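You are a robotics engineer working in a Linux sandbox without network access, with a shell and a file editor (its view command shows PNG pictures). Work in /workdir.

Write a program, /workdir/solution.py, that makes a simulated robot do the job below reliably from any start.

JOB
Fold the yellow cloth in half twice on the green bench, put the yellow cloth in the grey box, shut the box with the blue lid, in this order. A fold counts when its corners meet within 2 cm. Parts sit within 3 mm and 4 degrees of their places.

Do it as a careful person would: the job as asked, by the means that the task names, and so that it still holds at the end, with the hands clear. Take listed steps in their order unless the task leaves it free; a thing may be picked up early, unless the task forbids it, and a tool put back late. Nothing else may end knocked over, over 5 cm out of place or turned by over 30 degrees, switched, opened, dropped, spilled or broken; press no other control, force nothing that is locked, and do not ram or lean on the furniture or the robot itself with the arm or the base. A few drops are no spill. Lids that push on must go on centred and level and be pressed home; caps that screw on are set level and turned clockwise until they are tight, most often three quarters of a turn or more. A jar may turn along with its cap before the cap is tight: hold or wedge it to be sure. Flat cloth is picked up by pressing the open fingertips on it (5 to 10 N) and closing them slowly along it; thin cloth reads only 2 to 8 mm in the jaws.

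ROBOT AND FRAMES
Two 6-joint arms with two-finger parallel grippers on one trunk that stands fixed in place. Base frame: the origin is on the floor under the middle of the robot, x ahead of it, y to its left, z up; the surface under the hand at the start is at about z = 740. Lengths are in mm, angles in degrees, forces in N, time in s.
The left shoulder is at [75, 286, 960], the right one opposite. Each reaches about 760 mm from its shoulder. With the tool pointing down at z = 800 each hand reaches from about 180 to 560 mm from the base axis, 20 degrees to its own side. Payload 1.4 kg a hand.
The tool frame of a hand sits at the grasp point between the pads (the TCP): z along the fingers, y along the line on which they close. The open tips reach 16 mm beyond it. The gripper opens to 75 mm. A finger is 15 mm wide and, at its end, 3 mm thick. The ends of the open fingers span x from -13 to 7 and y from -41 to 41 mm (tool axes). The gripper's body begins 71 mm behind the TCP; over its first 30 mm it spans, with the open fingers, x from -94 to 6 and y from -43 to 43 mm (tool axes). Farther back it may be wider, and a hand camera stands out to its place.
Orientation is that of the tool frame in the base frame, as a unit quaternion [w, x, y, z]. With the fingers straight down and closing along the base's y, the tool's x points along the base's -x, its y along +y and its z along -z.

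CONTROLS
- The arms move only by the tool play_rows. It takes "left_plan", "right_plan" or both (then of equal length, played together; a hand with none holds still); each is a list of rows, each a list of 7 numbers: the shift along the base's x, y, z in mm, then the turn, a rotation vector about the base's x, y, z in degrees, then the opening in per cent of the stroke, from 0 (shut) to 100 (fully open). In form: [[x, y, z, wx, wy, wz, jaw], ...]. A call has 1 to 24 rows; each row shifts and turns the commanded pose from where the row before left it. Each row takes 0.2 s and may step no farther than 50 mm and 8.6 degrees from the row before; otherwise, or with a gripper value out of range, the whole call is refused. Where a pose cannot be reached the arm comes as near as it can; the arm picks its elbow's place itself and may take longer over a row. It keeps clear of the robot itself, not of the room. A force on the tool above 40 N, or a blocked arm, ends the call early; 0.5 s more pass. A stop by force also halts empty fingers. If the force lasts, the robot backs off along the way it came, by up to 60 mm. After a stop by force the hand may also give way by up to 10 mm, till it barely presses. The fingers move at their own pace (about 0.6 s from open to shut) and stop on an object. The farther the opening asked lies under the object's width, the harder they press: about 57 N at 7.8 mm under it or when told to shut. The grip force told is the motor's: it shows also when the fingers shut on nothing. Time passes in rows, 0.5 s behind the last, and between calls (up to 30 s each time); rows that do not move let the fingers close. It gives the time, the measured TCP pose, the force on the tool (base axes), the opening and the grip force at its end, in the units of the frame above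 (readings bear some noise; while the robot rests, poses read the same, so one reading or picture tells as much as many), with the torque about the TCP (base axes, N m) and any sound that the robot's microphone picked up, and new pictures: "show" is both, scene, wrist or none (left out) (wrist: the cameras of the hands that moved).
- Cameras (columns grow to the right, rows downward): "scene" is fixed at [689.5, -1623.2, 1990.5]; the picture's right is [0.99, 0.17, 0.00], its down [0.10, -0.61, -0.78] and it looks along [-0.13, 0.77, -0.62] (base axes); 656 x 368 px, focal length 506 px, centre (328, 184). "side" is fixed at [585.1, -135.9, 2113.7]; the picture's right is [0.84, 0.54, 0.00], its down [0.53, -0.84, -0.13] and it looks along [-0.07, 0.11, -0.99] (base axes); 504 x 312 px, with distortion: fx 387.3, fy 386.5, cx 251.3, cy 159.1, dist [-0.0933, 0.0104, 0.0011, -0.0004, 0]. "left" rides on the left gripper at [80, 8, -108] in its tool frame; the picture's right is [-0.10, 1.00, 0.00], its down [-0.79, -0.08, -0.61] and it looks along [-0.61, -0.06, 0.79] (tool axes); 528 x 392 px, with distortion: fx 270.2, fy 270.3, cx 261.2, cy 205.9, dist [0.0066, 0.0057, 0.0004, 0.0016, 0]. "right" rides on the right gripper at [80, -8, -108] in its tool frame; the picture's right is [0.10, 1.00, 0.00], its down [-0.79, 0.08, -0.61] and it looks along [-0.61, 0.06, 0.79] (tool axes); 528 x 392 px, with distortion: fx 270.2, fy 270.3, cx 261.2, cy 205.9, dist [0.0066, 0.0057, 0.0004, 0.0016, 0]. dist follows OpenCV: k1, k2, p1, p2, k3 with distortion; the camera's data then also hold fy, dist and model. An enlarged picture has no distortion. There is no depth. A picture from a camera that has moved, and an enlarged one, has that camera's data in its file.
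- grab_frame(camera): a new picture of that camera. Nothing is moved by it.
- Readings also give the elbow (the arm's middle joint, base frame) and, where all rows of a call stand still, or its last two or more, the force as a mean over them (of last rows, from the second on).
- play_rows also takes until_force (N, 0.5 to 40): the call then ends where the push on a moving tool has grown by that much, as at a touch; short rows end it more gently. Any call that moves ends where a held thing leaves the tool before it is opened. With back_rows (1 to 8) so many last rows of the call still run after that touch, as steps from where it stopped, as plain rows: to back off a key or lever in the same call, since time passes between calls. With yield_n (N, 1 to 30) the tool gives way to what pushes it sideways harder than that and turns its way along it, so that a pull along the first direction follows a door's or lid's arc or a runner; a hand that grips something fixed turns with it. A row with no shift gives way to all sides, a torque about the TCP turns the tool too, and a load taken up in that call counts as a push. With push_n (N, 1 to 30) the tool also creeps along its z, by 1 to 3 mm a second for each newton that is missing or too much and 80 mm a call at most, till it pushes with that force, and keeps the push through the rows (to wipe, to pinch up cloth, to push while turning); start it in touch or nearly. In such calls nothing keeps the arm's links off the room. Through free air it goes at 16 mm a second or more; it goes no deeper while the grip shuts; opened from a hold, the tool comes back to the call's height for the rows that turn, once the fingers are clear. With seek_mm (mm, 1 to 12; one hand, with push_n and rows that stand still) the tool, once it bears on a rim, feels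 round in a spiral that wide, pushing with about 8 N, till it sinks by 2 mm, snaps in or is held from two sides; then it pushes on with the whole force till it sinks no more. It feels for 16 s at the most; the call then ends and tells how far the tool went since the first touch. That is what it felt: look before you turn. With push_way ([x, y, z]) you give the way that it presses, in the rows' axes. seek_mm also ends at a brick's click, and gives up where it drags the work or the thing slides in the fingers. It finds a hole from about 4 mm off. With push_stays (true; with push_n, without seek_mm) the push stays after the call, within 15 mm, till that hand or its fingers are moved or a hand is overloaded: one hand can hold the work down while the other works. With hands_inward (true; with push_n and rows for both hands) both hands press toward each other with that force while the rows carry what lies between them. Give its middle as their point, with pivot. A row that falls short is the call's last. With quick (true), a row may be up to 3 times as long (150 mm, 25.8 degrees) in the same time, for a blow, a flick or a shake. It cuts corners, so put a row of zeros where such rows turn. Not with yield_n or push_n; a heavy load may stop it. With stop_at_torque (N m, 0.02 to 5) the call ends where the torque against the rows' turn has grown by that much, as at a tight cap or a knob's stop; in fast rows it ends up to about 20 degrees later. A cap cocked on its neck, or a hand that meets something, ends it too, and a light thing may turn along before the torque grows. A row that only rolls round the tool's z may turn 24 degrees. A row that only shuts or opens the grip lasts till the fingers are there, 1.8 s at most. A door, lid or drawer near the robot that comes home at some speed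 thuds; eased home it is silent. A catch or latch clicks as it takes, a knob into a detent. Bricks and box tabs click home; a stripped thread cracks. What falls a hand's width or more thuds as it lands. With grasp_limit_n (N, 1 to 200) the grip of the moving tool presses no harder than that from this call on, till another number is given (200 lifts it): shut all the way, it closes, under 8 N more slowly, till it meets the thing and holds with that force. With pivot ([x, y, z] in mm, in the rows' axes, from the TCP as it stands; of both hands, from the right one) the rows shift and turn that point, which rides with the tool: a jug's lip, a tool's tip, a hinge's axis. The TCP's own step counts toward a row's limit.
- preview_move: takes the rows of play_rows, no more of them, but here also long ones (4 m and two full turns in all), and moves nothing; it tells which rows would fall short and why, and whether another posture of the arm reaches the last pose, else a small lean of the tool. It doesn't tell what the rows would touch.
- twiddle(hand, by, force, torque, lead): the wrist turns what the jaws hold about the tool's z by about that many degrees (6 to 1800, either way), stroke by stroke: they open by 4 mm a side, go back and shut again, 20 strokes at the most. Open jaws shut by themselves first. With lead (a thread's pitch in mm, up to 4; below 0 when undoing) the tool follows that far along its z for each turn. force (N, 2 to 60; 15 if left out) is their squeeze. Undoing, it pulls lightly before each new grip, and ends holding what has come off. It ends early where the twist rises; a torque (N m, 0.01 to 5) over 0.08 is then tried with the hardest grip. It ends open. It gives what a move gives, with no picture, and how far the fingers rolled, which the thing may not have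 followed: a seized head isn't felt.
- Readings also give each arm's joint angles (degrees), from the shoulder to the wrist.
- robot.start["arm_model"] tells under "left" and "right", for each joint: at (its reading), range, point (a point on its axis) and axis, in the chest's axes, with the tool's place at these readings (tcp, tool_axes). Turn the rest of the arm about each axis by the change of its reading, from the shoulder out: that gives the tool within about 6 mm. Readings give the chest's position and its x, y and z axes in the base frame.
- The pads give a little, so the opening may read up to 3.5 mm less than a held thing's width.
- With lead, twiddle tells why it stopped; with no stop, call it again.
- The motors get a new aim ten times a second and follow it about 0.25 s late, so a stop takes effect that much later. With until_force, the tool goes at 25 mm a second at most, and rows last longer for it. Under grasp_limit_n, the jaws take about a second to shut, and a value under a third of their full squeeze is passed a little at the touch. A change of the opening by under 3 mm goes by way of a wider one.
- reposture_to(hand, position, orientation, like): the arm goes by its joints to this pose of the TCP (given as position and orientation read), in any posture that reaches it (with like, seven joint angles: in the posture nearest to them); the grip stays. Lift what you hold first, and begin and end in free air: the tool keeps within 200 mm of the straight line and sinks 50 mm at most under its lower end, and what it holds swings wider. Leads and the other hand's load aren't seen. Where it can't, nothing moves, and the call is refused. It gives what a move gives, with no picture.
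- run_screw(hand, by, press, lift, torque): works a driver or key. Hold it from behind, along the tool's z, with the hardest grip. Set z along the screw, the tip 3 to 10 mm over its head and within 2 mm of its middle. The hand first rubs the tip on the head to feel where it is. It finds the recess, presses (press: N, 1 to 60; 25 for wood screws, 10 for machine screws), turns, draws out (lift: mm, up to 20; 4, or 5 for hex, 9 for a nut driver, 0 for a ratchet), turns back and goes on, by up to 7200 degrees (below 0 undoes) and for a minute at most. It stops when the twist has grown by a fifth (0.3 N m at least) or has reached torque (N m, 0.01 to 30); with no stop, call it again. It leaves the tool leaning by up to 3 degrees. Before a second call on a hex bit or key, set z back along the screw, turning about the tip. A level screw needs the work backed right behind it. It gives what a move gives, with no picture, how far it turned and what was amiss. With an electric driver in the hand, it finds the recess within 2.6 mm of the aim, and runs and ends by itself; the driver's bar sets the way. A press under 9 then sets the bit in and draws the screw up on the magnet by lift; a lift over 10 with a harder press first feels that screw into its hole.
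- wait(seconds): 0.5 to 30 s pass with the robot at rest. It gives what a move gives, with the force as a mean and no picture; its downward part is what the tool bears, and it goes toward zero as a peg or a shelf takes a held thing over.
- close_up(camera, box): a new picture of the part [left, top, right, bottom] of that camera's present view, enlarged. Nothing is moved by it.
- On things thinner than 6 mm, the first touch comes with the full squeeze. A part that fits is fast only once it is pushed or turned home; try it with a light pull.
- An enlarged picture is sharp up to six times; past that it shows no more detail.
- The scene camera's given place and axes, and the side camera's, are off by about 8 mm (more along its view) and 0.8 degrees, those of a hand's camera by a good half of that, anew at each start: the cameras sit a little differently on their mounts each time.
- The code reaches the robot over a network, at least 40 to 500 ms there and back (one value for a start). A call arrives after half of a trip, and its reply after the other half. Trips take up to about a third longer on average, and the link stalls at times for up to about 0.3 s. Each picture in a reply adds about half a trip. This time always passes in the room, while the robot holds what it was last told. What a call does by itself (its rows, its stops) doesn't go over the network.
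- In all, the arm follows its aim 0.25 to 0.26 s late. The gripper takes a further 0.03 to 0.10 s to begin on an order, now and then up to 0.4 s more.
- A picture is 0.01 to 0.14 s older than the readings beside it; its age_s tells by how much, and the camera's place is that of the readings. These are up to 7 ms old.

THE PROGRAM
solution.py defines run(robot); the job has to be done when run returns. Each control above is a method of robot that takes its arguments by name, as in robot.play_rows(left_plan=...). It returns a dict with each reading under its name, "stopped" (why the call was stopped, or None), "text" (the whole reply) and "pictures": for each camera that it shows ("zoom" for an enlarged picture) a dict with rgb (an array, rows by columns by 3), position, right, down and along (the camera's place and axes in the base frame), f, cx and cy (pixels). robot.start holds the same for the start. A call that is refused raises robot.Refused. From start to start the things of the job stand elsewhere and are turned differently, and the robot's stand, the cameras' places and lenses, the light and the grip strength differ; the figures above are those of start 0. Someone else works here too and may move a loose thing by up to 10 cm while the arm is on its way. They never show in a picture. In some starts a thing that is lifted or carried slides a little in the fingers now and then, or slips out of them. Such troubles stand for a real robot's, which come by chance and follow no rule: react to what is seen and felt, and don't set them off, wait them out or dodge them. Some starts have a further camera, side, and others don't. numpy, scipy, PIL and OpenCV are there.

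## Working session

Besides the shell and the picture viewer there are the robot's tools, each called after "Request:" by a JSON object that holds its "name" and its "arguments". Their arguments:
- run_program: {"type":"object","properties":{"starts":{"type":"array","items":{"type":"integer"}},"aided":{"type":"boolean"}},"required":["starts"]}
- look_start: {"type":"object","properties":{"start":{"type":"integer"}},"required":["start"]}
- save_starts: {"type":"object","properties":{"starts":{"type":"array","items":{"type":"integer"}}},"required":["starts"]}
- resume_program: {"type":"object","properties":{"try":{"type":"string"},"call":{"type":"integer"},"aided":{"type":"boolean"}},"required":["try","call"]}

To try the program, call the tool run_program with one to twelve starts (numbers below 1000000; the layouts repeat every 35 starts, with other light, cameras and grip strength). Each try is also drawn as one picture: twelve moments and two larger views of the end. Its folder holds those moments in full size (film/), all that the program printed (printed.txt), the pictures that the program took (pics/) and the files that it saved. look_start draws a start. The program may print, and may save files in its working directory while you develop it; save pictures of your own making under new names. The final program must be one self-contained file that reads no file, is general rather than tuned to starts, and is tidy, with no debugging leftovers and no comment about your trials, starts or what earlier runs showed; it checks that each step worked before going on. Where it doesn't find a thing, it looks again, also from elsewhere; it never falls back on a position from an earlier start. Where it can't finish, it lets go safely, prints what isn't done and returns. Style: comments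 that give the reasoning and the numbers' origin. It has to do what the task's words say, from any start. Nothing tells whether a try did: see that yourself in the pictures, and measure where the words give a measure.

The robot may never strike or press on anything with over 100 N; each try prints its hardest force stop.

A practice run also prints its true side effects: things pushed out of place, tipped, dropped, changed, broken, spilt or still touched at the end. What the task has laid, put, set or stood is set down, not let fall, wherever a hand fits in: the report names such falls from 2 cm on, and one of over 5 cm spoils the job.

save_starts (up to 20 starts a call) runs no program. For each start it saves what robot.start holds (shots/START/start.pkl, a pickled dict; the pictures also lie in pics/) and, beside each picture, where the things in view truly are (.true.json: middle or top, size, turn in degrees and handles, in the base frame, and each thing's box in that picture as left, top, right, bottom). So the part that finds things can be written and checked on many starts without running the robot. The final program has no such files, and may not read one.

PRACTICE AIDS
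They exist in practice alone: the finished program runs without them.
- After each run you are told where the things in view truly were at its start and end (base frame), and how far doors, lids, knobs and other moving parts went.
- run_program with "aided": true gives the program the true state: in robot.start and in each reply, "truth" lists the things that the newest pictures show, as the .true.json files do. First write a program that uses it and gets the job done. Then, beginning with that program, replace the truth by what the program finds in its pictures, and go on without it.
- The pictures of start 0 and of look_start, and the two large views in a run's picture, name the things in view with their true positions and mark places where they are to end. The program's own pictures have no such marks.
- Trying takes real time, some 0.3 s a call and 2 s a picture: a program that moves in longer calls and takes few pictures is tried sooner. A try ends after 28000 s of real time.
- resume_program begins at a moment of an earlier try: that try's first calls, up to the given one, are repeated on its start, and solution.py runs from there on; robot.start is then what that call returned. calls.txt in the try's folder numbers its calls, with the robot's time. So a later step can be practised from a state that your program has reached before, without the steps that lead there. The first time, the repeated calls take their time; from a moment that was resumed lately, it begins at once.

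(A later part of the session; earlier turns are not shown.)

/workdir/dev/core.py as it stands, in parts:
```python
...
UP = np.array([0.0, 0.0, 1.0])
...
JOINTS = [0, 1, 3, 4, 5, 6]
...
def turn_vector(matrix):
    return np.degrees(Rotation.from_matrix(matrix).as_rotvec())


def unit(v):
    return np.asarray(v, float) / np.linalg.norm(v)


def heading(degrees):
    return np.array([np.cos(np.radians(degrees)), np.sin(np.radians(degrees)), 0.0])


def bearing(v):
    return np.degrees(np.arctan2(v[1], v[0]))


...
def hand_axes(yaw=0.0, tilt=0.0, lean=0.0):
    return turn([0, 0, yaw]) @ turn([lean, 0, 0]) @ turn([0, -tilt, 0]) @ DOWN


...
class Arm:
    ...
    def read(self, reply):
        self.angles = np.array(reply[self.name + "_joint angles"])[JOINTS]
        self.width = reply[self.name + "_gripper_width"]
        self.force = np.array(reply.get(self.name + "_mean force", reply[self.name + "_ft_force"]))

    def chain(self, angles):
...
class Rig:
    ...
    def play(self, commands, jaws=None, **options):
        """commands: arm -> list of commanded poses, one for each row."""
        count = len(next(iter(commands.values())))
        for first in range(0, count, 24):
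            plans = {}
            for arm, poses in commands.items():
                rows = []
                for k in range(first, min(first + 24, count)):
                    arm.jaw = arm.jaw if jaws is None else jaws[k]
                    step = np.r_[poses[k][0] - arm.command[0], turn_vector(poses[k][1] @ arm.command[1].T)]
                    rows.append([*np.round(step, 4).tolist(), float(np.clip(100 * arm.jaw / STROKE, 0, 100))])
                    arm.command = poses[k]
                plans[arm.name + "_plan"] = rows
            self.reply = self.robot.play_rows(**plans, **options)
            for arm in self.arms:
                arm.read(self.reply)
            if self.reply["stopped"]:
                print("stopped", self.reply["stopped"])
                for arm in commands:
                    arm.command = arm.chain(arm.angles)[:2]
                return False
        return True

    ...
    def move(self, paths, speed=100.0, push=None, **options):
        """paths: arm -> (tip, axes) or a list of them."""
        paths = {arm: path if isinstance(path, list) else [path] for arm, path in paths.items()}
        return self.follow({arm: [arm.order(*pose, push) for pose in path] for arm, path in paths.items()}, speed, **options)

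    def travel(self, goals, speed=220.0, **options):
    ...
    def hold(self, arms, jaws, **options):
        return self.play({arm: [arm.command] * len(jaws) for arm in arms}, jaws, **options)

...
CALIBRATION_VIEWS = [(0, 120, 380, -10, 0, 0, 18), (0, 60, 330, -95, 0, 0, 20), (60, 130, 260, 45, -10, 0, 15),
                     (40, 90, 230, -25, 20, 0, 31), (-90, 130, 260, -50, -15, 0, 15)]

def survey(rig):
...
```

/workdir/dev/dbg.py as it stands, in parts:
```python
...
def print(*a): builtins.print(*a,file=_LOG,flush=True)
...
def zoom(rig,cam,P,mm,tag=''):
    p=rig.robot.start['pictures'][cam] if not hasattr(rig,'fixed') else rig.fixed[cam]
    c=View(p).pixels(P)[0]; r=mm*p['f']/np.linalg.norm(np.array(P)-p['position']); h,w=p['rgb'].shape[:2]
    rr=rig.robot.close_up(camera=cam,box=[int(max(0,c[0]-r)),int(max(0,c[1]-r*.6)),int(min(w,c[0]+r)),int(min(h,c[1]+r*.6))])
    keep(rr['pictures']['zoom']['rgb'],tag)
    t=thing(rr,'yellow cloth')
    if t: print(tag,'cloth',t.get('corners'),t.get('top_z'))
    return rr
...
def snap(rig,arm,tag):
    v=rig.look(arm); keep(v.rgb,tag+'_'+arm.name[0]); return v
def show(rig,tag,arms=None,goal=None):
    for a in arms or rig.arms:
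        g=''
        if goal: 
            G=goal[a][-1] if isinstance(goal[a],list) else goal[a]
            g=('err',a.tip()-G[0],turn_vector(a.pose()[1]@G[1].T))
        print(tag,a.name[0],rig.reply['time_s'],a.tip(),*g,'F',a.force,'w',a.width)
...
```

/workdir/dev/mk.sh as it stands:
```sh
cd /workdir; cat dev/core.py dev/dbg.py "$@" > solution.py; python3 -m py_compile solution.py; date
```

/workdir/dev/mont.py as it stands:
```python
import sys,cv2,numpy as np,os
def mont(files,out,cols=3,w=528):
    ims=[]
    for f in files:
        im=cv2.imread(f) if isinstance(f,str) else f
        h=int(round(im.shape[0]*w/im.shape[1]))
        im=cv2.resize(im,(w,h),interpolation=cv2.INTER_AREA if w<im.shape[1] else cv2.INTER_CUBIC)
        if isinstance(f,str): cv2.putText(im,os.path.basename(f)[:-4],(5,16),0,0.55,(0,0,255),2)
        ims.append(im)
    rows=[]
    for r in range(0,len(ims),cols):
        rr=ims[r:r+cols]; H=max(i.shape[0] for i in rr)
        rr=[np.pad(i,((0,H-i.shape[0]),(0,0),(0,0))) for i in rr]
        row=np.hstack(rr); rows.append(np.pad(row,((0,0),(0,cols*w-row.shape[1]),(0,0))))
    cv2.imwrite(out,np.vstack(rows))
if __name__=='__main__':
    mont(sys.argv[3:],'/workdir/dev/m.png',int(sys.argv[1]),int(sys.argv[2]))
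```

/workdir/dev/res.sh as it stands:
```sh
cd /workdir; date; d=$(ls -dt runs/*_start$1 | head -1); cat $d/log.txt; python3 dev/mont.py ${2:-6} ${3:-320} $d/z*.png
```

```bash
bash /workdir/dev/res.sh 1
```

```text
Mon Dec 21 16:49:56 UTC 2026
22.413982391357422
[[ 317.4 -212.6  739.6]
 [ 620.4 -230.8  739.6]
 [ 634.4   70.4  739.6]
 [ 330.7   89.6  739.6]] [[ 619. -229.  741.]
 [ 632.   73.  741.]
 [ 329.   91.  742.]
 [ 317. -211.  741.]] 739.6058959610165 [0.13, 0.1, 0.15, 0.14, 0.13, 0.1, 0.1, 0.11, 0.12, 0.14] 0.6965293727763645 11
[-0.12, -0.51, 0.03, -0.73, -0.95, -0.13, 0.04, 0.06, 0.46, 1.15, -3.49, -11.8, 0.12, -0.19, -0.08, 0.2, 0.92, 0.38]
[0.3, -0.54, -0.22, -3.15, 1.19, -0.14, 0.04, 0.06, 0.46, -3.2, 2.41, 4.76, -0.47, -0.21, 0.23, -12.23, -1.25, 0.71]
low l 28.0 [490.1  55.4 742.3] err [ 8.6 -2.6 -6.3] [-2.2  0.3  2.8] F [-1.6  0.7  1.6] w 30.5
low r 28.0 [ 483.  -200.2  741.3] err [13.1 -0.5 -7.3] [ 5.3  0.9 -5.2] F [-1.6 -0.2  4.9] w 30.0
touch l 29.5 [490.   55.4 741.1] err [ 8.5 -2.6  0.5] [-2.2  0.3  2.8] F [-0.5  0.5  4.6] w 30.5
touch r 29.5 [ 483.3 -200.1  741.3] err [13.4 -0.4  0.7] [ 5.4  0.9 -5.3] F [-2.  -1.3  6.7] w 30.1
press l 32.4 [489.5  55.7 740.3] err [ 8.  -2.3 -0.3] [-2.   0.5  2.9] F [ 0.  -0.3 10.7] w 30.5
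press r 32.4 [ 483.3 -200.4  741.1] err [13.4 -0.7  0.5] [ 5.8  0.9 -5.3] F [-2.5 -0.5 15. ] w 29.9
shut l 40.7 [492.9  54.5 740. ] err [11.3 -3.5 -0.6] [-2.4  0.   2.7] F [ 0.1 -0.1  9.6] w 0.0
shut r 40.7 [ 491.1 -198.7  740.4] err [21.2  1.  -0.2] [ 6.4 -0.4 -5.5] F [-2.2 -0.6 13.5] w 0.1
relax l 42.7 [493.2  53.  741.4] err [11.7 -5.1  0.8] [-2.7 -0.3  2.7] F [ 1.8 -0.6  4.8] w 0.0
relax r 42.7 [ 491.7 -198.9  741.3] err [21.8  0.9  0.7] [ 6.6 -0.6 -5.3] F [-0.1  0.4  6.7] w 0.1
lift l 45.7 [488.7  56.5 874.4] F [-4.8  1.5 -1.3] w 0.0
lift r 45.7 [ 480.2 -202.   865.7] F [-1.2  0.1 -0.3] w 0.1
f1lift cloth [[620.0, -229.0, 741.0], [630.0, 74.0, 741.0], [336.0, 91.0, 742.0], [324.0, -211.0, 741.0]] 748.0
f1start cloth [[620.0, -229.0, 741.0], [630.0, 74.0, 741.0], [336.0, 91.0, 742.0], [324.0, -211.0, 741.0]] 748.0
laid l 54.3 [489.   86.3 739.8] err [ 7.4 -1.7 -6.8] [-1.9  0.4  2.8] F [-6.2  2.5  2.8] w 0.0
laid r 54.3 [ 479.1 -168.5  741. ] err [ 9.3  1.2 -5.6] [ 5.7  1.2 -5.4] F [-6.  -1.   5.9] w 0.1
f1laid cloth [[336.0, -217.0, 741.0], [621.0, -228.0, 741.0], [631.0, 75.0, 741.0], [333.0, 86.0, 742.0]] 758.0
f1 cloth [[356.0, -228.0, 741.0], [621.0, -228.0, 741.0], [632.0, 75.0, 741.0], [331.0, 74.0, 742.0]] 773.0
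```

View /workdir/dev/m.png

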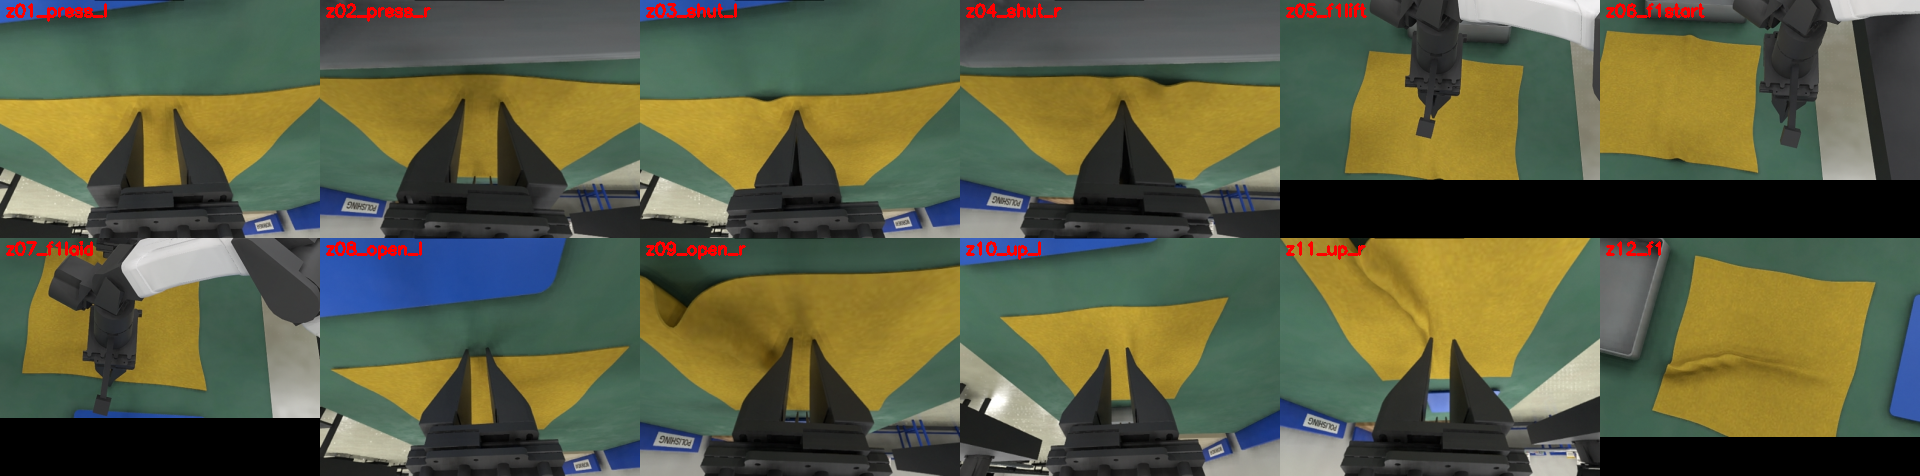

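```bash
cd /workdir; cat >> dev/dbg.py <<'E'
def dump(rig,name,**kw):
    pickle.dump(dict(errors=[a.errors for a in rig.arms],bench=rig.bench,**kw),open(name,'wb'))
def trace(rig):
    orig=rig.robot.play_rows
    def f(**kw):
        r=orig(**kw)
        extra=[l for l in r['text'].split('\n') if not any(k in l for k in ('_position','_orientation','_ft_','_gripper_w','_finger_f','_joint ang','_elbow','chest ','joints allow','time_s','mean force'))]
        for a in rig.arms:
            if a.name+'_plan' in kw:
                p,Rm=a.chain(np.array(r[a.name+'_joint angles'])[JOINTS])[:2]
                print('   call',a.name[0],r['time_s'],len(kw[a.name+'_plan']),p,'dev',p-a.command[0],turn_vector(Rm@a.command[1].T),np.array(r[a.name+'_joint angles'])[JOINTS],extra if extra else '')
        return r
    rig.robot.play_rows=f
E
cat > dev/e3.py <<'E'
def run(robot):
    rig=Rig(robot); L,R=rig.arms; trace(rig)
    C,bench,bows,miss,play,nap=survey(rig)
    ml,mr=(C[2]+C[3])/2,(C[0]+C[1])/2; u=unit(ml-mr); yaw=bearing(u)-90; fw=heading(yaw)
    G={L:(ml-22*u+60*UP,hand_axes(yaw-90,15)),R:(mr+22*u+60*UP,hand_axes(yaw+90,15))}
    rig.travel(G)
E
bash dev/mk.sh dev/e3.py
```

```text
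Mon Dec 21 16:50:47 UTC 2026
```

Request:
{"name": "run_program", "arguments": {"starts": [1]}}

```text
start 1: the program ran to its end; ended at 24 s after 16 calls; force stops 0; side effects: none; picture: runs/007_start1/film.png
truly, at the start (base frame, mm): yellow cloth middle [479.0, -72.0, 741.0]; green bench top [599.0, -50.0, 740.0], turned -90.0 degrees; box top [450.0, -370.0, 744.0], turned -90.0 degrees; blue lid middle [436.0, 246.0, 758.0], turned 1.0 degrees; grey box middle [450.0, -370.0, 762.0], turned -90.0 degrees
truly, at the end (base frame, mm): yellow cloth middle [479.0, -72.0, 741.0]; green bench top [599.0, -50.0, 740.0], turned -90.0 degrees; box top [450.0, -370.0, 744.0], turned -90.0 degrees; blue lid middle [436.0, 246.0, 758.0], turned 1.0 degrees; grey box middle [450.0, -370.0, 762.0], turned -90.0 degrees
```

```bash
cd /workdir; d=$(ls -dt runs/* | head -1); cat $d/log.txt; python3 dev/mont.py 6 320 $(ls $d/pics/*_left.png | tail -n +2) $d/pics/000_scene.png $(ls $d/pics/*_right.png | tail -n +2)
```

```text
   call l 2.9 10 [402.4  75.2 989.6] dev [0.5 0.8 1. ] [-0.1  0.  -0.3] [31.1 31.2 61.7 76.3 90.  20.8] 
   call r 2.9 10 [ 419.9 -193.2  994.4] dev [-0.1 -1.5  1.8] [ 0.2 -0.2 -0.2] [15.8 28.5 64.8 80.8 89.9  6. ] 
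   call l 6.5 12 [448.1  49.5 942.7] dev [0.4 1.4 2. ] [-0.2 -0.2  0.4] [ 37.5  38.9  60.9  69.1  90.2 -57.1] 
   call r 6.5 12 [ 459.8 -167.6  946.1] dev [ 0.4 -1.   2.3] [ 0.2 -0.  -0.1] [ 24.   31.2  72.4  70.6  90.  -70.9] 
   call l 11.6 19 [536.6  97.9 887.8] dev [-1.2 -1.   2. ] [ 0.2 -0.2 -0.4] [15.2 56.5 44.6 68.2 78.6 59.5] 
   call r 11.6 19 [ 534.5 -225.2  889.4] dev [-1.7  0.5  3.6] [-0.3 -0.1  0.5] [ 1.9 49.1 56.7 65.5 80.3 45.9] 
   call l 14.7 10 [456.1  45.2 812.4] dev [ 0.   1.5 -3.4] [0.1 0.4 0.5] [33.  42.3 85.4 32.  92.8  8. ] 
   call r 14.7 10 [ 457.7 -178.3  813.1] dev [-0.6 -0.8 -1.3] [ 0.2  0.4 -0.1] [ 16.6  31.5 103.7  24.5  86.9  -7.7] 
   call l 16.9 6 [393.3  42.2 879.8] dev [ 8.2 -0.2 -7.7] [-1.5 -1.5  3. ] [39.8 43.7 66.8 66.7 93.5 -6.7] ['right hand out of reach, approached as far as the arm can: row 5 (row 5: the arm would meet the other arm; short by 10.0 mm and 4.0 degrees)']
   call r 16.9 6 [ 416.6 -161.6  864.3] dev [ 12.2  -4.1 -16.9] [ 4.5 -4.6 -5.5] [ 25.2  39.9  78.   64.7  94.3 -18.6] ['right hand out of reach, approached as far as the arm can: row 5 (row 5: the arm would meet the other arm; short by 10.0 mm and 4.0 degrees)']
   call l 23.8 8 [488.4  58.5 809.5] dev [ 7.8 -1.5 -7.4] [-2.1  0.4  3. ] [ 29.   54.7  62.3  55.3  76.  -59.5] 
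   call r 23.8 8 [ 479.  -202.4  800.4] dev [ 10.2  -2.2 -14.7] [ 5.4  1.4 -5.4] [ 10.3  45.   82.6  50.8  68.9 -70.5] 
```

View /workdir/dev/m.png

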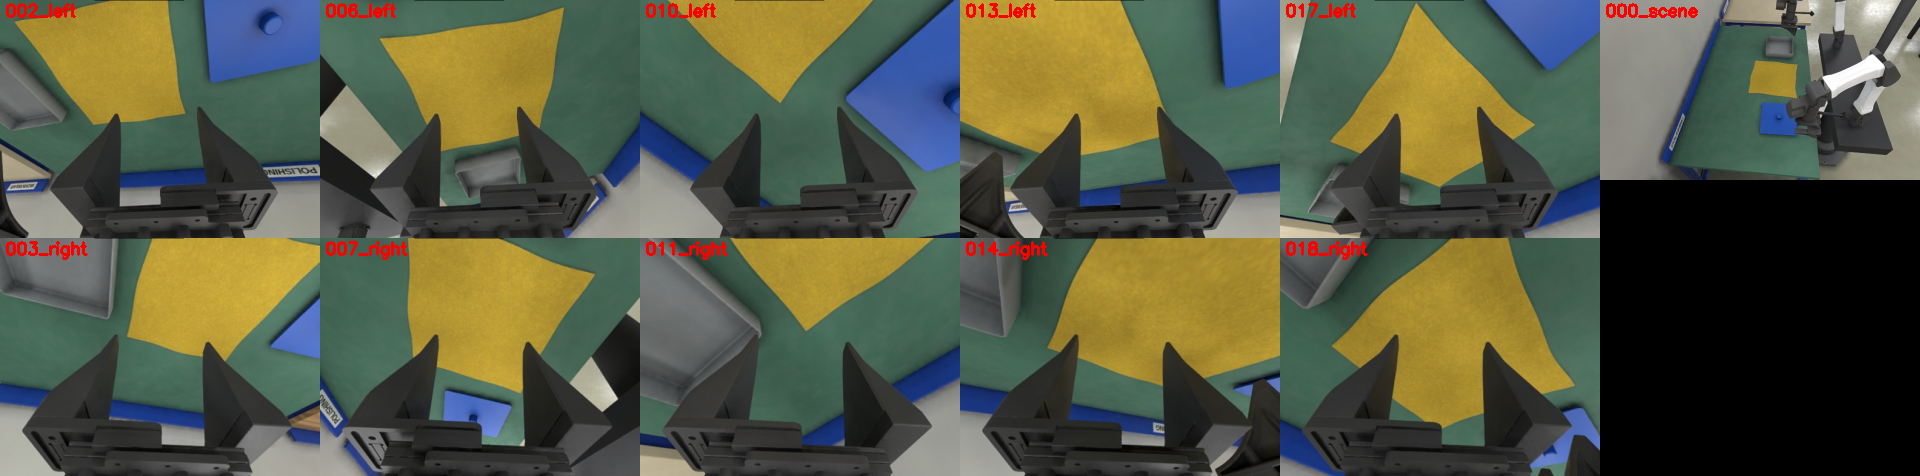

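```bash
cd /workdir; python3 - <<'E'
s=open('dev/core.py').read()
s=s.replace("""            if self.reply["stopped"]:
                print("stopped", self.reply["stopped"])""","""            if self.reply["stopped"] or "out of reach" in self.reply["text"]:
                print("stopped", self.reply["stopped"], [k for k in self.reply["text"].split("\\n") if "out of reach" in k])""")
s=s.replace("(-90, 130, 260, -50, -15, 0, 15)]","(-90, 160, 260, -50, 0, 0, 15)]")
open('dev/core.py','w').write(s)
E
bash dev/mk.sh dev/e2.py
```

```text
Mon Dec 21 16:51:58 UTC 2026
```

Request:
{"name": "run_program", "arguments": {"starts": [1], "aided": true}}

```text
start 1: the program crashed; ended at 89 s after 51 calls; force stops 0; side effects: gc cloth is still touched; picture: runs/008_start1/film.png
truly, at the start (base frame, mm): yellow cloth middle [479.0, -72.0, 741.0]; green bench top [599.0, -50.0, 740.0], turned -90.0 degrees; box top [450.0, -370.0, 744.0], turned -90.0 degrees; blue lid middle [436.0, 246.0, 758.0], turned 1.0 degrees; grey box middle [450.0, -370.0, 762.0], turned -90.0 degrees
truly, at the end (base frame, mm): yellow cloth middle [399.0, -43.0, 779.0]; green bench top [599.0, -50.0, 740.0], turned -90.0 degrees; box top [450.0, -370.0, 744.0], turned -90.0 degrees; blue lid middle [436.0, 246.0, 758.0], turned 1.0 degrees; grey box middle [450.0, -370.0, 762.0], turned -90.0 degrees
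Traceback (most recent call last):
  File "solution.py", line 540, in run
    lay(rig,G,138,-u,-60*u,'f2')
    ~~~^^^^^^^^^^^^^^^^^^^^^^^^^
  File "solution.py", line 516, in lay
    rig.move(at(-L-25,L+5),70); zoom(rig,'scene',c+end-L*way+[0,0,60],260,tag+'start')
    ~~~~~~~~^^^^^^^^^^^^^^^^^^
  File "solution.py", line 391, in move
    return self.follow({arm: [arm.order(*pose, push) for pose in path] for arm, path in paths.items()}, speed, **options)
                              ~~~~~~~~~^^^^^^^^^^^^^
  File "solution.py", line 152, in order
    raise Trouble(f"the {self.name} hand cannot reach {np.round(tip)}")
<run_path>.Trouble: the right hand cannot reach [408.  65. 886.]
```

```bash
bash /workdir/dev/res.sh 1 | tail -n +11
```

```text
[0.25, -0.71, -0.1, -2.96, 1.12, -0.21, 0.04, 0.06, 0.46, -3.34, 2.29, 4.75, -0.53, -0.16, 0.2, -11.05, -0.74, -0.12]
low l 26.4 [482.4  56.4 751.6] err [ 1.3 -1.8  3. ] [ 0.1 -0.2  0.2] F [-0.2  0.1  1. ] w 30.5
low r 26.4 [ 471.3 -199.   752. ] err [1.4 0.4 3.3] [-0.1 -0.5 -0.1] F [0.7 0.3 0.6] w 30.1
touch l 27.9 [481.9  56.7 744.4] err [ 0.9 -1.6  3.7] [ 0.1 -0.2  0.2] F [-0.7 -0.8  0.3] w 30.5
touch r 27.9 [ 470.9 -199.1  744.4] err [1.  0.3 3.8] [-0.1 -0.5 -0.1] F [ 0.1 -0.8 -0.1] w 30.1
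press l 30.8 [481.5  57.3 741.1] err [ 0.4 -1.   0.5] [-0.  -0.1 -0.1] F [-2.   1.3  7.1] w 30.5
press r 30.8 [ 469.2 -200.   740.8] err [-0.6 -0.6  0.2] [-0.1 -0.1 -0. ] F [-0.3  0.4  7.8] w 30.1
shut l 35.4 [482.   56.6 741.2] err [ 1.  -1.7  0.5] [-0.2 -0.1 -0.1] F [-0.8  0.1  6.8] w 1.9
shut r 35.4 [ 469.7 -199.5  740.8] err [-0.1 -0.1  0.2] [-0.  -0.1 -0. ] F [-0.4  0.3  7.3] w 2.2
relax l 37.4 [483.3  56.4 742.8] err [ 2.2 -1.8  2.2] [-0.4 -0.3  0.1] F [ 4.9 -3.2  0.5] w 1.9
relax r 37.4 [ 470.  -198.8  741.6] err [0.2 0.6 1. ] [ 0.2 -0.  -0. ] F [ 0.7 -0.1  0.4] w 2.2
lift l 40.5 [480.9  56.5 882.7] F [-0.2  1.3 -0.8] w 1.9
lift r 40.5 [ 469.8 -199.3  883.3] F [-1.1  0.3 -0.9] w 2.1
f1lift cloth [[458.0, -228.0, 765.0], [476.0, -221.0, 885.0], [481.0, 93.0, 781.0], [460.0, 74.0, 867.0]] 896.0
f1start cloth [[291.0, -193.0, 770.0], [311.0, -184.0, 889.0], [317.0, 131.0, 785.0], [294.0, 111.0, 870.0]] 901.0
laid l 49.1 [479.3  87.7 749.1] err [-1.7 -0.5  2.5] [-0.2 -0.2  0.1] F [-2.9  1.1  0.6] w 1.9
laid r 49.1 [ 468.6 -167.3  748.9] err [-1.2  2.1  2.3] [-0.   0.1 -0. ] F [-4.4 -2.2  1.5] w 2.0
f1laid cloth [[477.0, -190.0, 752.0], [490.0, 91.0, 741.0], [354.0, 104.0, 741.0], [358.0, -198.0, 741.0]] 766.0
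f1 cloth [[491.0, -193.0, 745.0], [490.0, 92.0, 741.0], [354.0, 104.0, 741.0], [357.0, -198.0, 741.0]] 773.0
low r 71.5 [403.8 -36.3 754.6] err [0.3 1.1 4. ] [ 0.5 -0.2 -0. ] F [0.2 1.  0. ] w 36.5
touch r 73.0 [405.4 -36.1 746.5] err [1.9 1.3 3.9] [ 0.5 -0.2 -0.1] F [-0.6 -1.   1.3] w 36.5
press r 75.8 [403.2 -36.9 742.7] err [-0.3  0.5  0.1] [ 0.  -0.  -0.1] F [-1.  -0.6  6.3] w 36.5
shut r 83.9 [402.9 -36.  742.4] err [-0.6  1.4 -0.3] [ 0.1 -0.  -0.1] F [-0.2 -0.1  6.1] w 2.2
relax r 85.3 [403.7 -35.8 743.1] err [0.2 1.7 0.5] [ 0.3 -0.1 -0.1] F [-0.9 -0.6  1.1] w 1.9
lift r 88.4 [401.8 -38.2 880.4] F [-0.2  1.   0.1] w 1.9
f2lift cloth [[357.0, -197.0, 741.0], [445.0, -193.0, 747.0], [428.0, 92.0, 748.0], [293.0, 10.0, 788.0]] 903.0
```

View /workdir/dev/m.png

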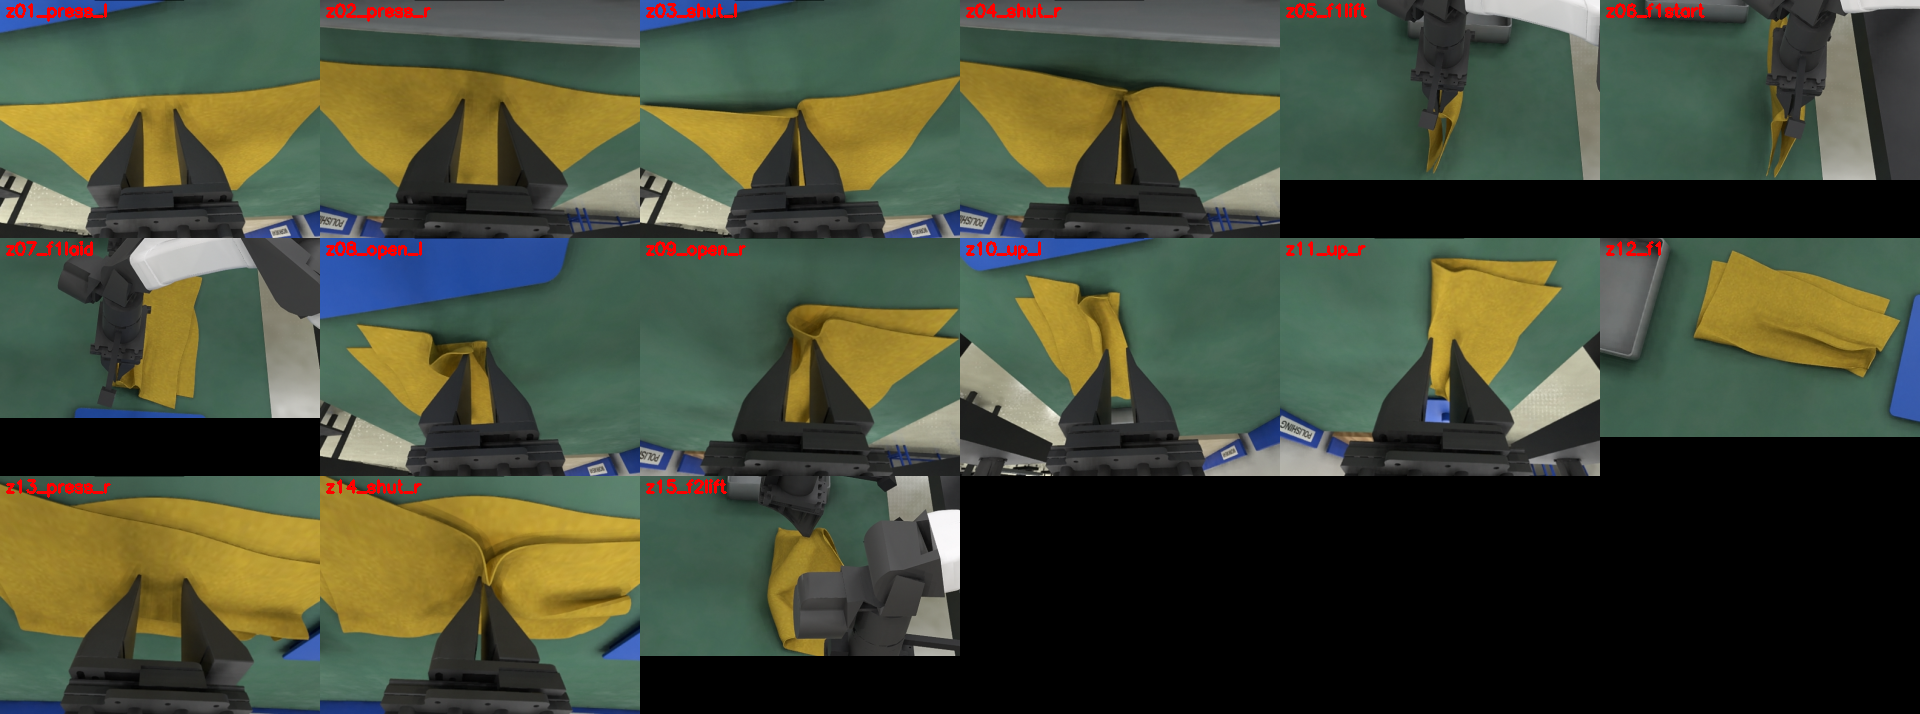

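```bash
cd /workdir; d=runs/008_start1; python3 dev/mont.py 3 620 $d/z03* $d/z04* $d/z08* $d/z09* $d/z10* $d/z14* $d/z05* $d/z06* $d/z12*
```

```text
(no output)
```

View /workdir/dev/m.png

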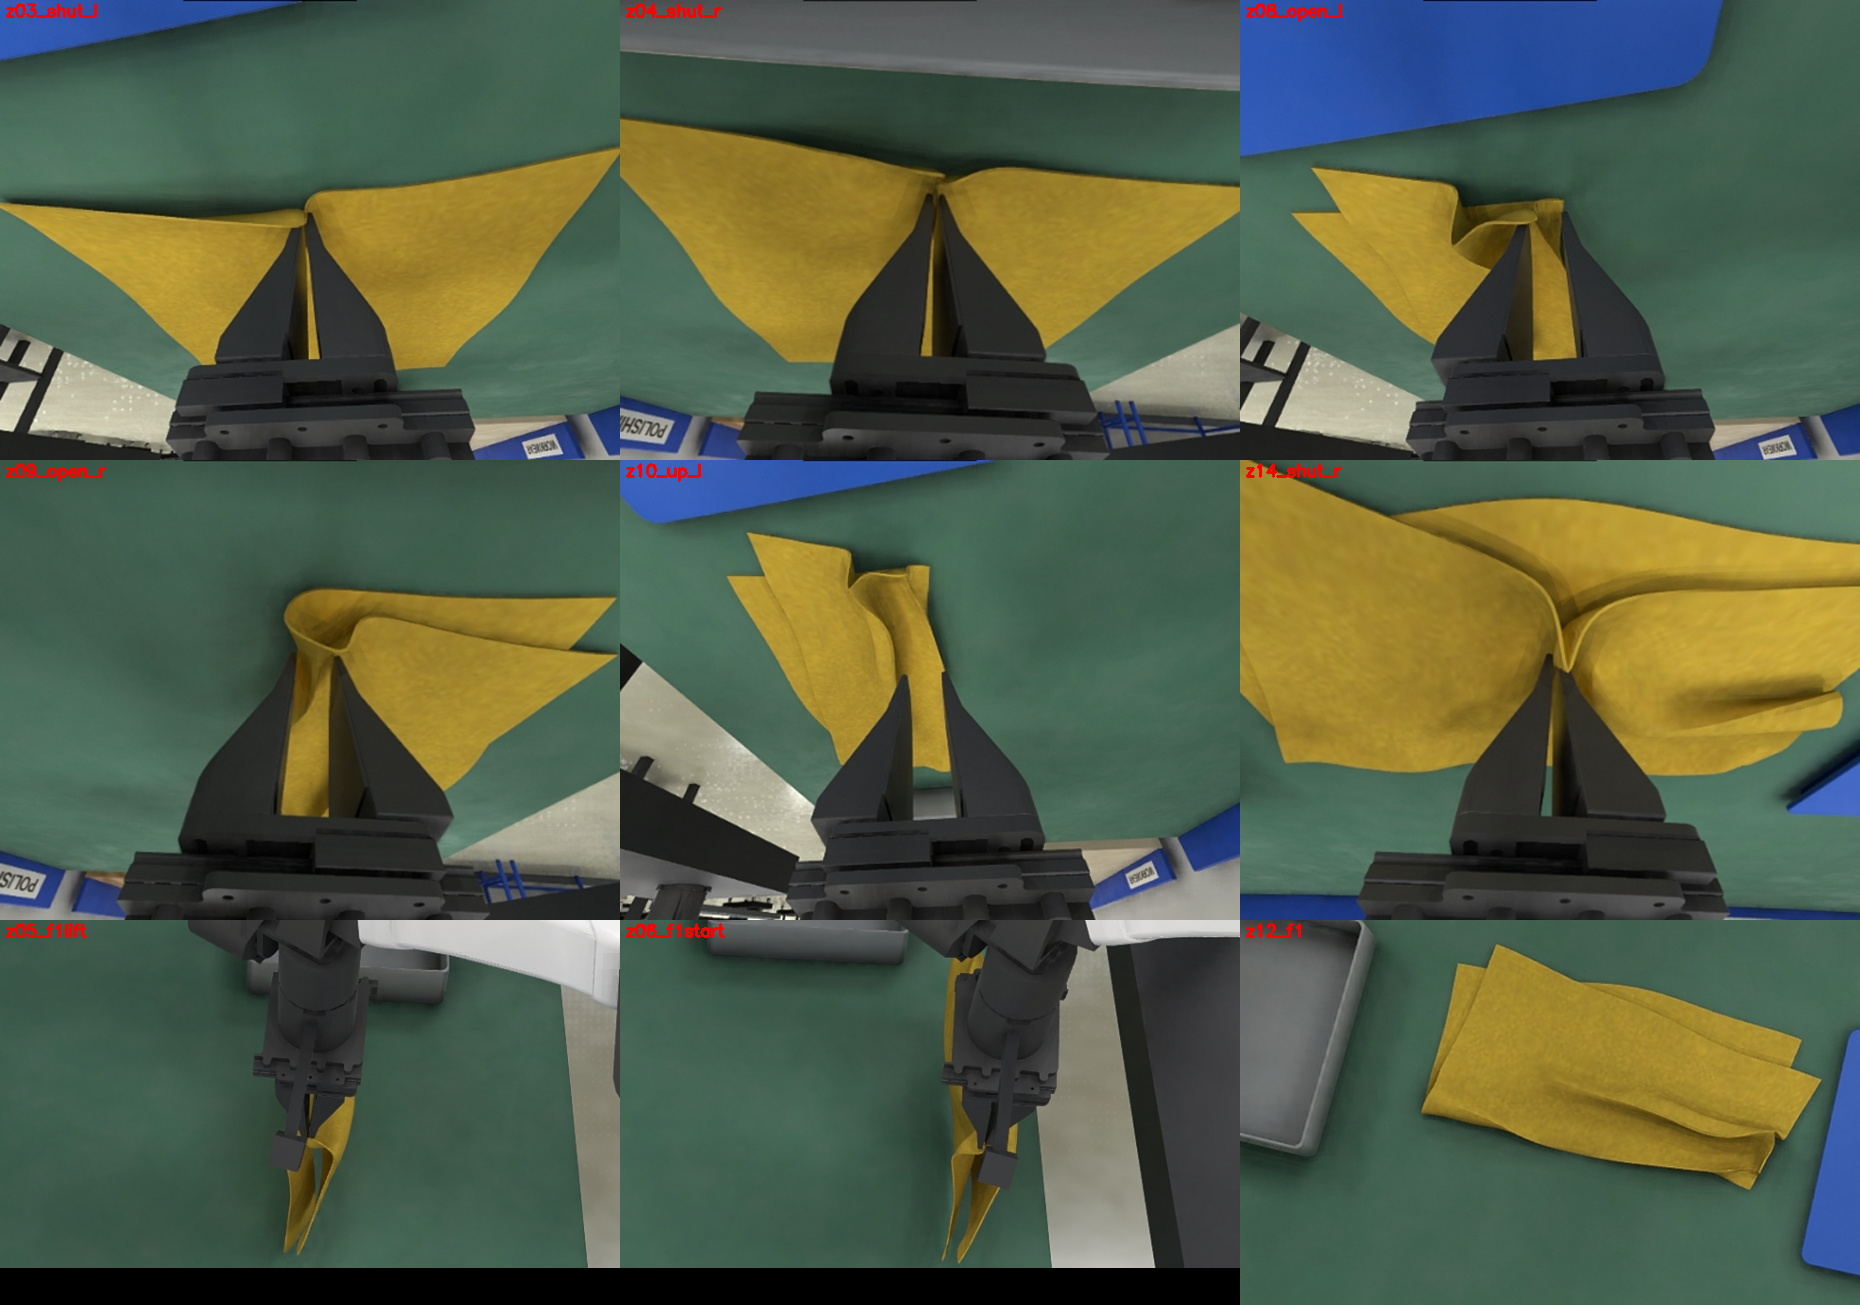

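```bash
cd /workdir; cat >> dev/dbg.py <<'E'
class Counter:
    def __init__(s,robot): s._r=robot; s.n=0
    def __getattr__(s,k):
        v=getattr(s._r,k)
        if callable(v) and k!='Refused':
            def f(**kw):
                s.n+=1; return v(**kw)
            return f
        return v
def checkpoint(rig,name,**kw):
    rig.hold(rig.arms[:1],[rig.arms[0].jaw])
    st={k:v for k,v in rig.start0.items()}; st['pictures']={c:{k:(v if k!='rgb' else np.zeros_like(v)) for k,v in p.items()} for c,p in st['pictures'].items()}
    pickle.dump(dict(start=st,arms=[(a.errors,a.command,a.jaw) for a in rig.arms],bench=rig.bench,n=rig.robot.n,kw=kw),open(name+'.ck','wb'))
    print('CHECKPOINT',name,'call',rig.robot.n)
def begin(robot):
    rig=Rig(Counter(robot)); rig.start0=robot.start; rig.fixed=robot.start['pictures']; return rig
def resume(robot):
    import base64,zlib,types
    d=pickle.loads(zlib.decompress(base64.b64decode(CK)))
    rig=Rig(types.SimpleNamespace(start=d['start'])); rig.robot=Counter(robot); rig.robot.n=d['n']; rig.bench=d['bench']; rig.reply=robot.start
    rig.start0=d['start']; rig.fixed=d['start']['pictures']
    for a,(e,c,j) in zip(rig.arms,d['arms']): a.errors,a.command,a.jaw=e,c,j; a.read(robot.start)
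    return rig,d['kw']
E
cat > dev/mkr.sh <<'E'
cd /workdir; ck=$1; shift; python3 -c "
import base64,zlib,sys
print('CK=',base64.b64encode(zlib.compress(open('$ck','rb').read())))" > dev/_ck.py; cat dev/core.py dev/dbg.py dev/_ck.py "$@" > solution.py; python3 -m py_compile solution.py; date
E
cat > dev/ex.py <<'E'
def pinch(rig,G,w=30,force=7,tag='pinch',n=8,hover=70,pics=True):
    up=lambda dz:{a:(g[0]+dz*UP,g[1]) for a,g in G.items()}
    if hover: rig.travel(up(hover),jaw=w)
    rig.move(up(6),60,jaw=w)
    rig.move(up(0),50,push=-force*UP); show(rig,tag+' press',list(G),G)
    if pics>1:
        for a in G: snap(rig,a,tag+'press')
    rig.hold(list(G),list(np.linspace(w,0,n+1)[1:])+[0,0]); show(rig,tag+' shut',list(G),G)
    if pics:
        for a in G: snap(rig,a,tag+'shut')
    rig.move(up(0),80)
def park(rig):
    rig.travel({a:(np.array([300,a.side*330,950.]),hand_axes()) for a in rig.arms})
E
cat > dev/e4.py <<'E'
def run(robot):
    rig=begin(robot); L,R=rig.arms
    C,bench,bows,miss,play,nap=survey(rig)
    park(rig); checkpoint(rig,'cal',C=C,bows=bows)
    fold(rig,C,bows)
E
cat > dev/f1a.py <<'E'
def fold(rig,C,bows,inset=5,w=40,pull=8,tilt=20):
    L,R=rig.arms; c=C.mean(0)
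    ml,mr=(C[2]+C[3])/2,(C[0]+C[1])/2; u=unit(ml-mr); yaw=bearing(u)-90; fw=heading(yaw)
    mid=np.sin(np.pi*.5*(1+np.arange(5)))
    ml=ml+u*(bows[2]@mid); mr=mr-u*(bows[0]@mid)
    G={L:(ml-inset*u+UP,hand_axes(yaw-90,tilt)),R:(mr+inset*u+UP,hand_axes(yaw+90,tilt))}
    pinch(rig,G,w)
    end=np.array([0,30,0.]); way=fw; Ln=150-w/2
    at=lambda d,z,e=end:{a:(g[0]+e+d*way+z*UP+a.side*u*pull/2,g[1]) for a,g in G.items()}
    P=[at(0,z,0) for z in (15,80,Ln+15)]
    rig.move({a:[p[a] for p in P] for a in G},70); show(rig,'lift'); zoom(rig,'scene',c+[0,0,60],260,'lift')
    for a in G: snap(rig,a,'lift')
    rig.move(at(-Ln-30,Ln+15),70)
    P=[at(-Ln-5,Ln-8),at(-Ln*.5,Ln*.5)]
    rig.move({a:[p[a] for p in P] for a in G},50); zoom(rig,'scene',c+end-Ln/2*way,260,'half')
    for a in G: snap(rig,a,'half')
    P=[at(0,12)]
    rig.move({a:[p[a] for p in P] for a in G},50); show(rig,'laid',list(G),P[-1]); zoom(rig,'scene',c+end-Ln/2*way,260,'laid')
    for a in G: snap(rig,a,'laid')
    rig.hold(list(G),[5,10,16,16])
    rig.move(at(15,100),70)
    for a in G: snap(rig,a,'up')
    park(rig); zoom(rig,'side',c-70*fw,220,'f1')
    checkpoint(rig,'f1',C=C,bows=bows)
E
bash dev/mk.sh dev/ex.py dev/f1a.py dev/e4.py
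```

```text
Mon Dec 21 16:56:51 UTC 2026
```

Request:
{"name": "run_program", "arguments": {"starts": [1], "aided": true}}

```text
start 1: the program ran to its end; ended at 62 s after 44 calls; force stops 0; side effects: none; picture: runs/009_start1/film.png
truly, at the start (base frame, mm): yellow cloth middle [479.0, -72.0, 741.0]; green bench top [599.0, -50.0, 740.0], turned -90.0 degrees; box top [450.0, -370.0, 744.0], turned -90.0 degrees; blue lid middle [436.0, 246.0, 758.0], turned 1.0 degrees; grey box middle [450.0, -370.0, 762.0], turned -90.0 degrees
truly, at the end (base frame, mm): yellow cloth middle [418.0, -39.0, 743.0]; green bench top [599.0, -50.0, 740.0], turned -90.0 degrees; box top [450.0, -370.0, 744.0], turned -90.0 degrees; blue lid middle [436.0, 246.0, 758.0], turned 1.0 degrees; grey box middle [450.0, -370.0, 762.0], turned -90.0 degrees
```

```bash
bash /workdir/dev/res.sh 1 5 380
```

```text
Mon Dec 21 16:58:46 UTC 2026
CHECKPOINT cal call 17
pinch press l 33.3 [478.4  72.7 740.5] err [-3.   2.2  0. ] [0.6 0.7 0.2] F [-4.9  1.5  7.3] w 40.0
pinch press r 33.3 [ 466.4 -225.6  740.8] err [-2.1 -3.3  0.4] [-0.5  0.4 -0.2] F [-2.3 -0.2  9.1] w 39.6
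pinch shut l 37.0 [480.5  72.  740.6] err [-0.9  1.5  0.1] [0.5 0.2 0.3] F [0.5 0.  7.4] w 2.0
pinch shut r 37.0 [ 474.  -224.1  741.8] err [ 5.5 -1.7  1.3] [-0.4 -1.2  0. ] F [-0.6 -0.6  6.7] w 2.2
lift l 41.8 [479.8  72.8 879.4] F [ 1.5 -2.4 -0.2] w 2.0
lift r 41.8 [ 469.1 -226.1  881.5] F [-1.2  0.  -1. ] w 2.2
lift cloth [[455.0, -217.0, 746.0], [477.0, -223.0, 744.0], [499.0, 78.0, 747.0], [462.0, 84.0, 743.0]] 894.0
half cloth [[402.0, -193.0, 806.0], [417.0, 105.0, 793.0], [310.0, 119.0, 741.0], [304.0, -183.0, 741.0]] 820.0
laid l 52.4 [480.2 103.4 754.4] err [-1.3 -1.1  1.9] [ 0.  -0.1  0.1] F [-4.   0.5  1.1] w 2.0
laid r 52.4 [ 470.2 -196.3  755.1] err [1.8 0.  2.7] [ 0.1 -0.3  0.2] F [-1.2  0.2  1.1] w 2.2
laid cloth [[469.0, -196.0, 754.0], [479.0, 107.0, 754.0], [352.0, 117.0, 744.0], [340.0, -186.0, 741.0]] 768.0
f1 cloth [[486.0, -195.0, 751.0], [499.0, 103.0, 754.0], [351.0, 117.0, 747.0], [340.0, -186.0, 741.0]] 760.0
CHECKPOINT f1 call 44
```

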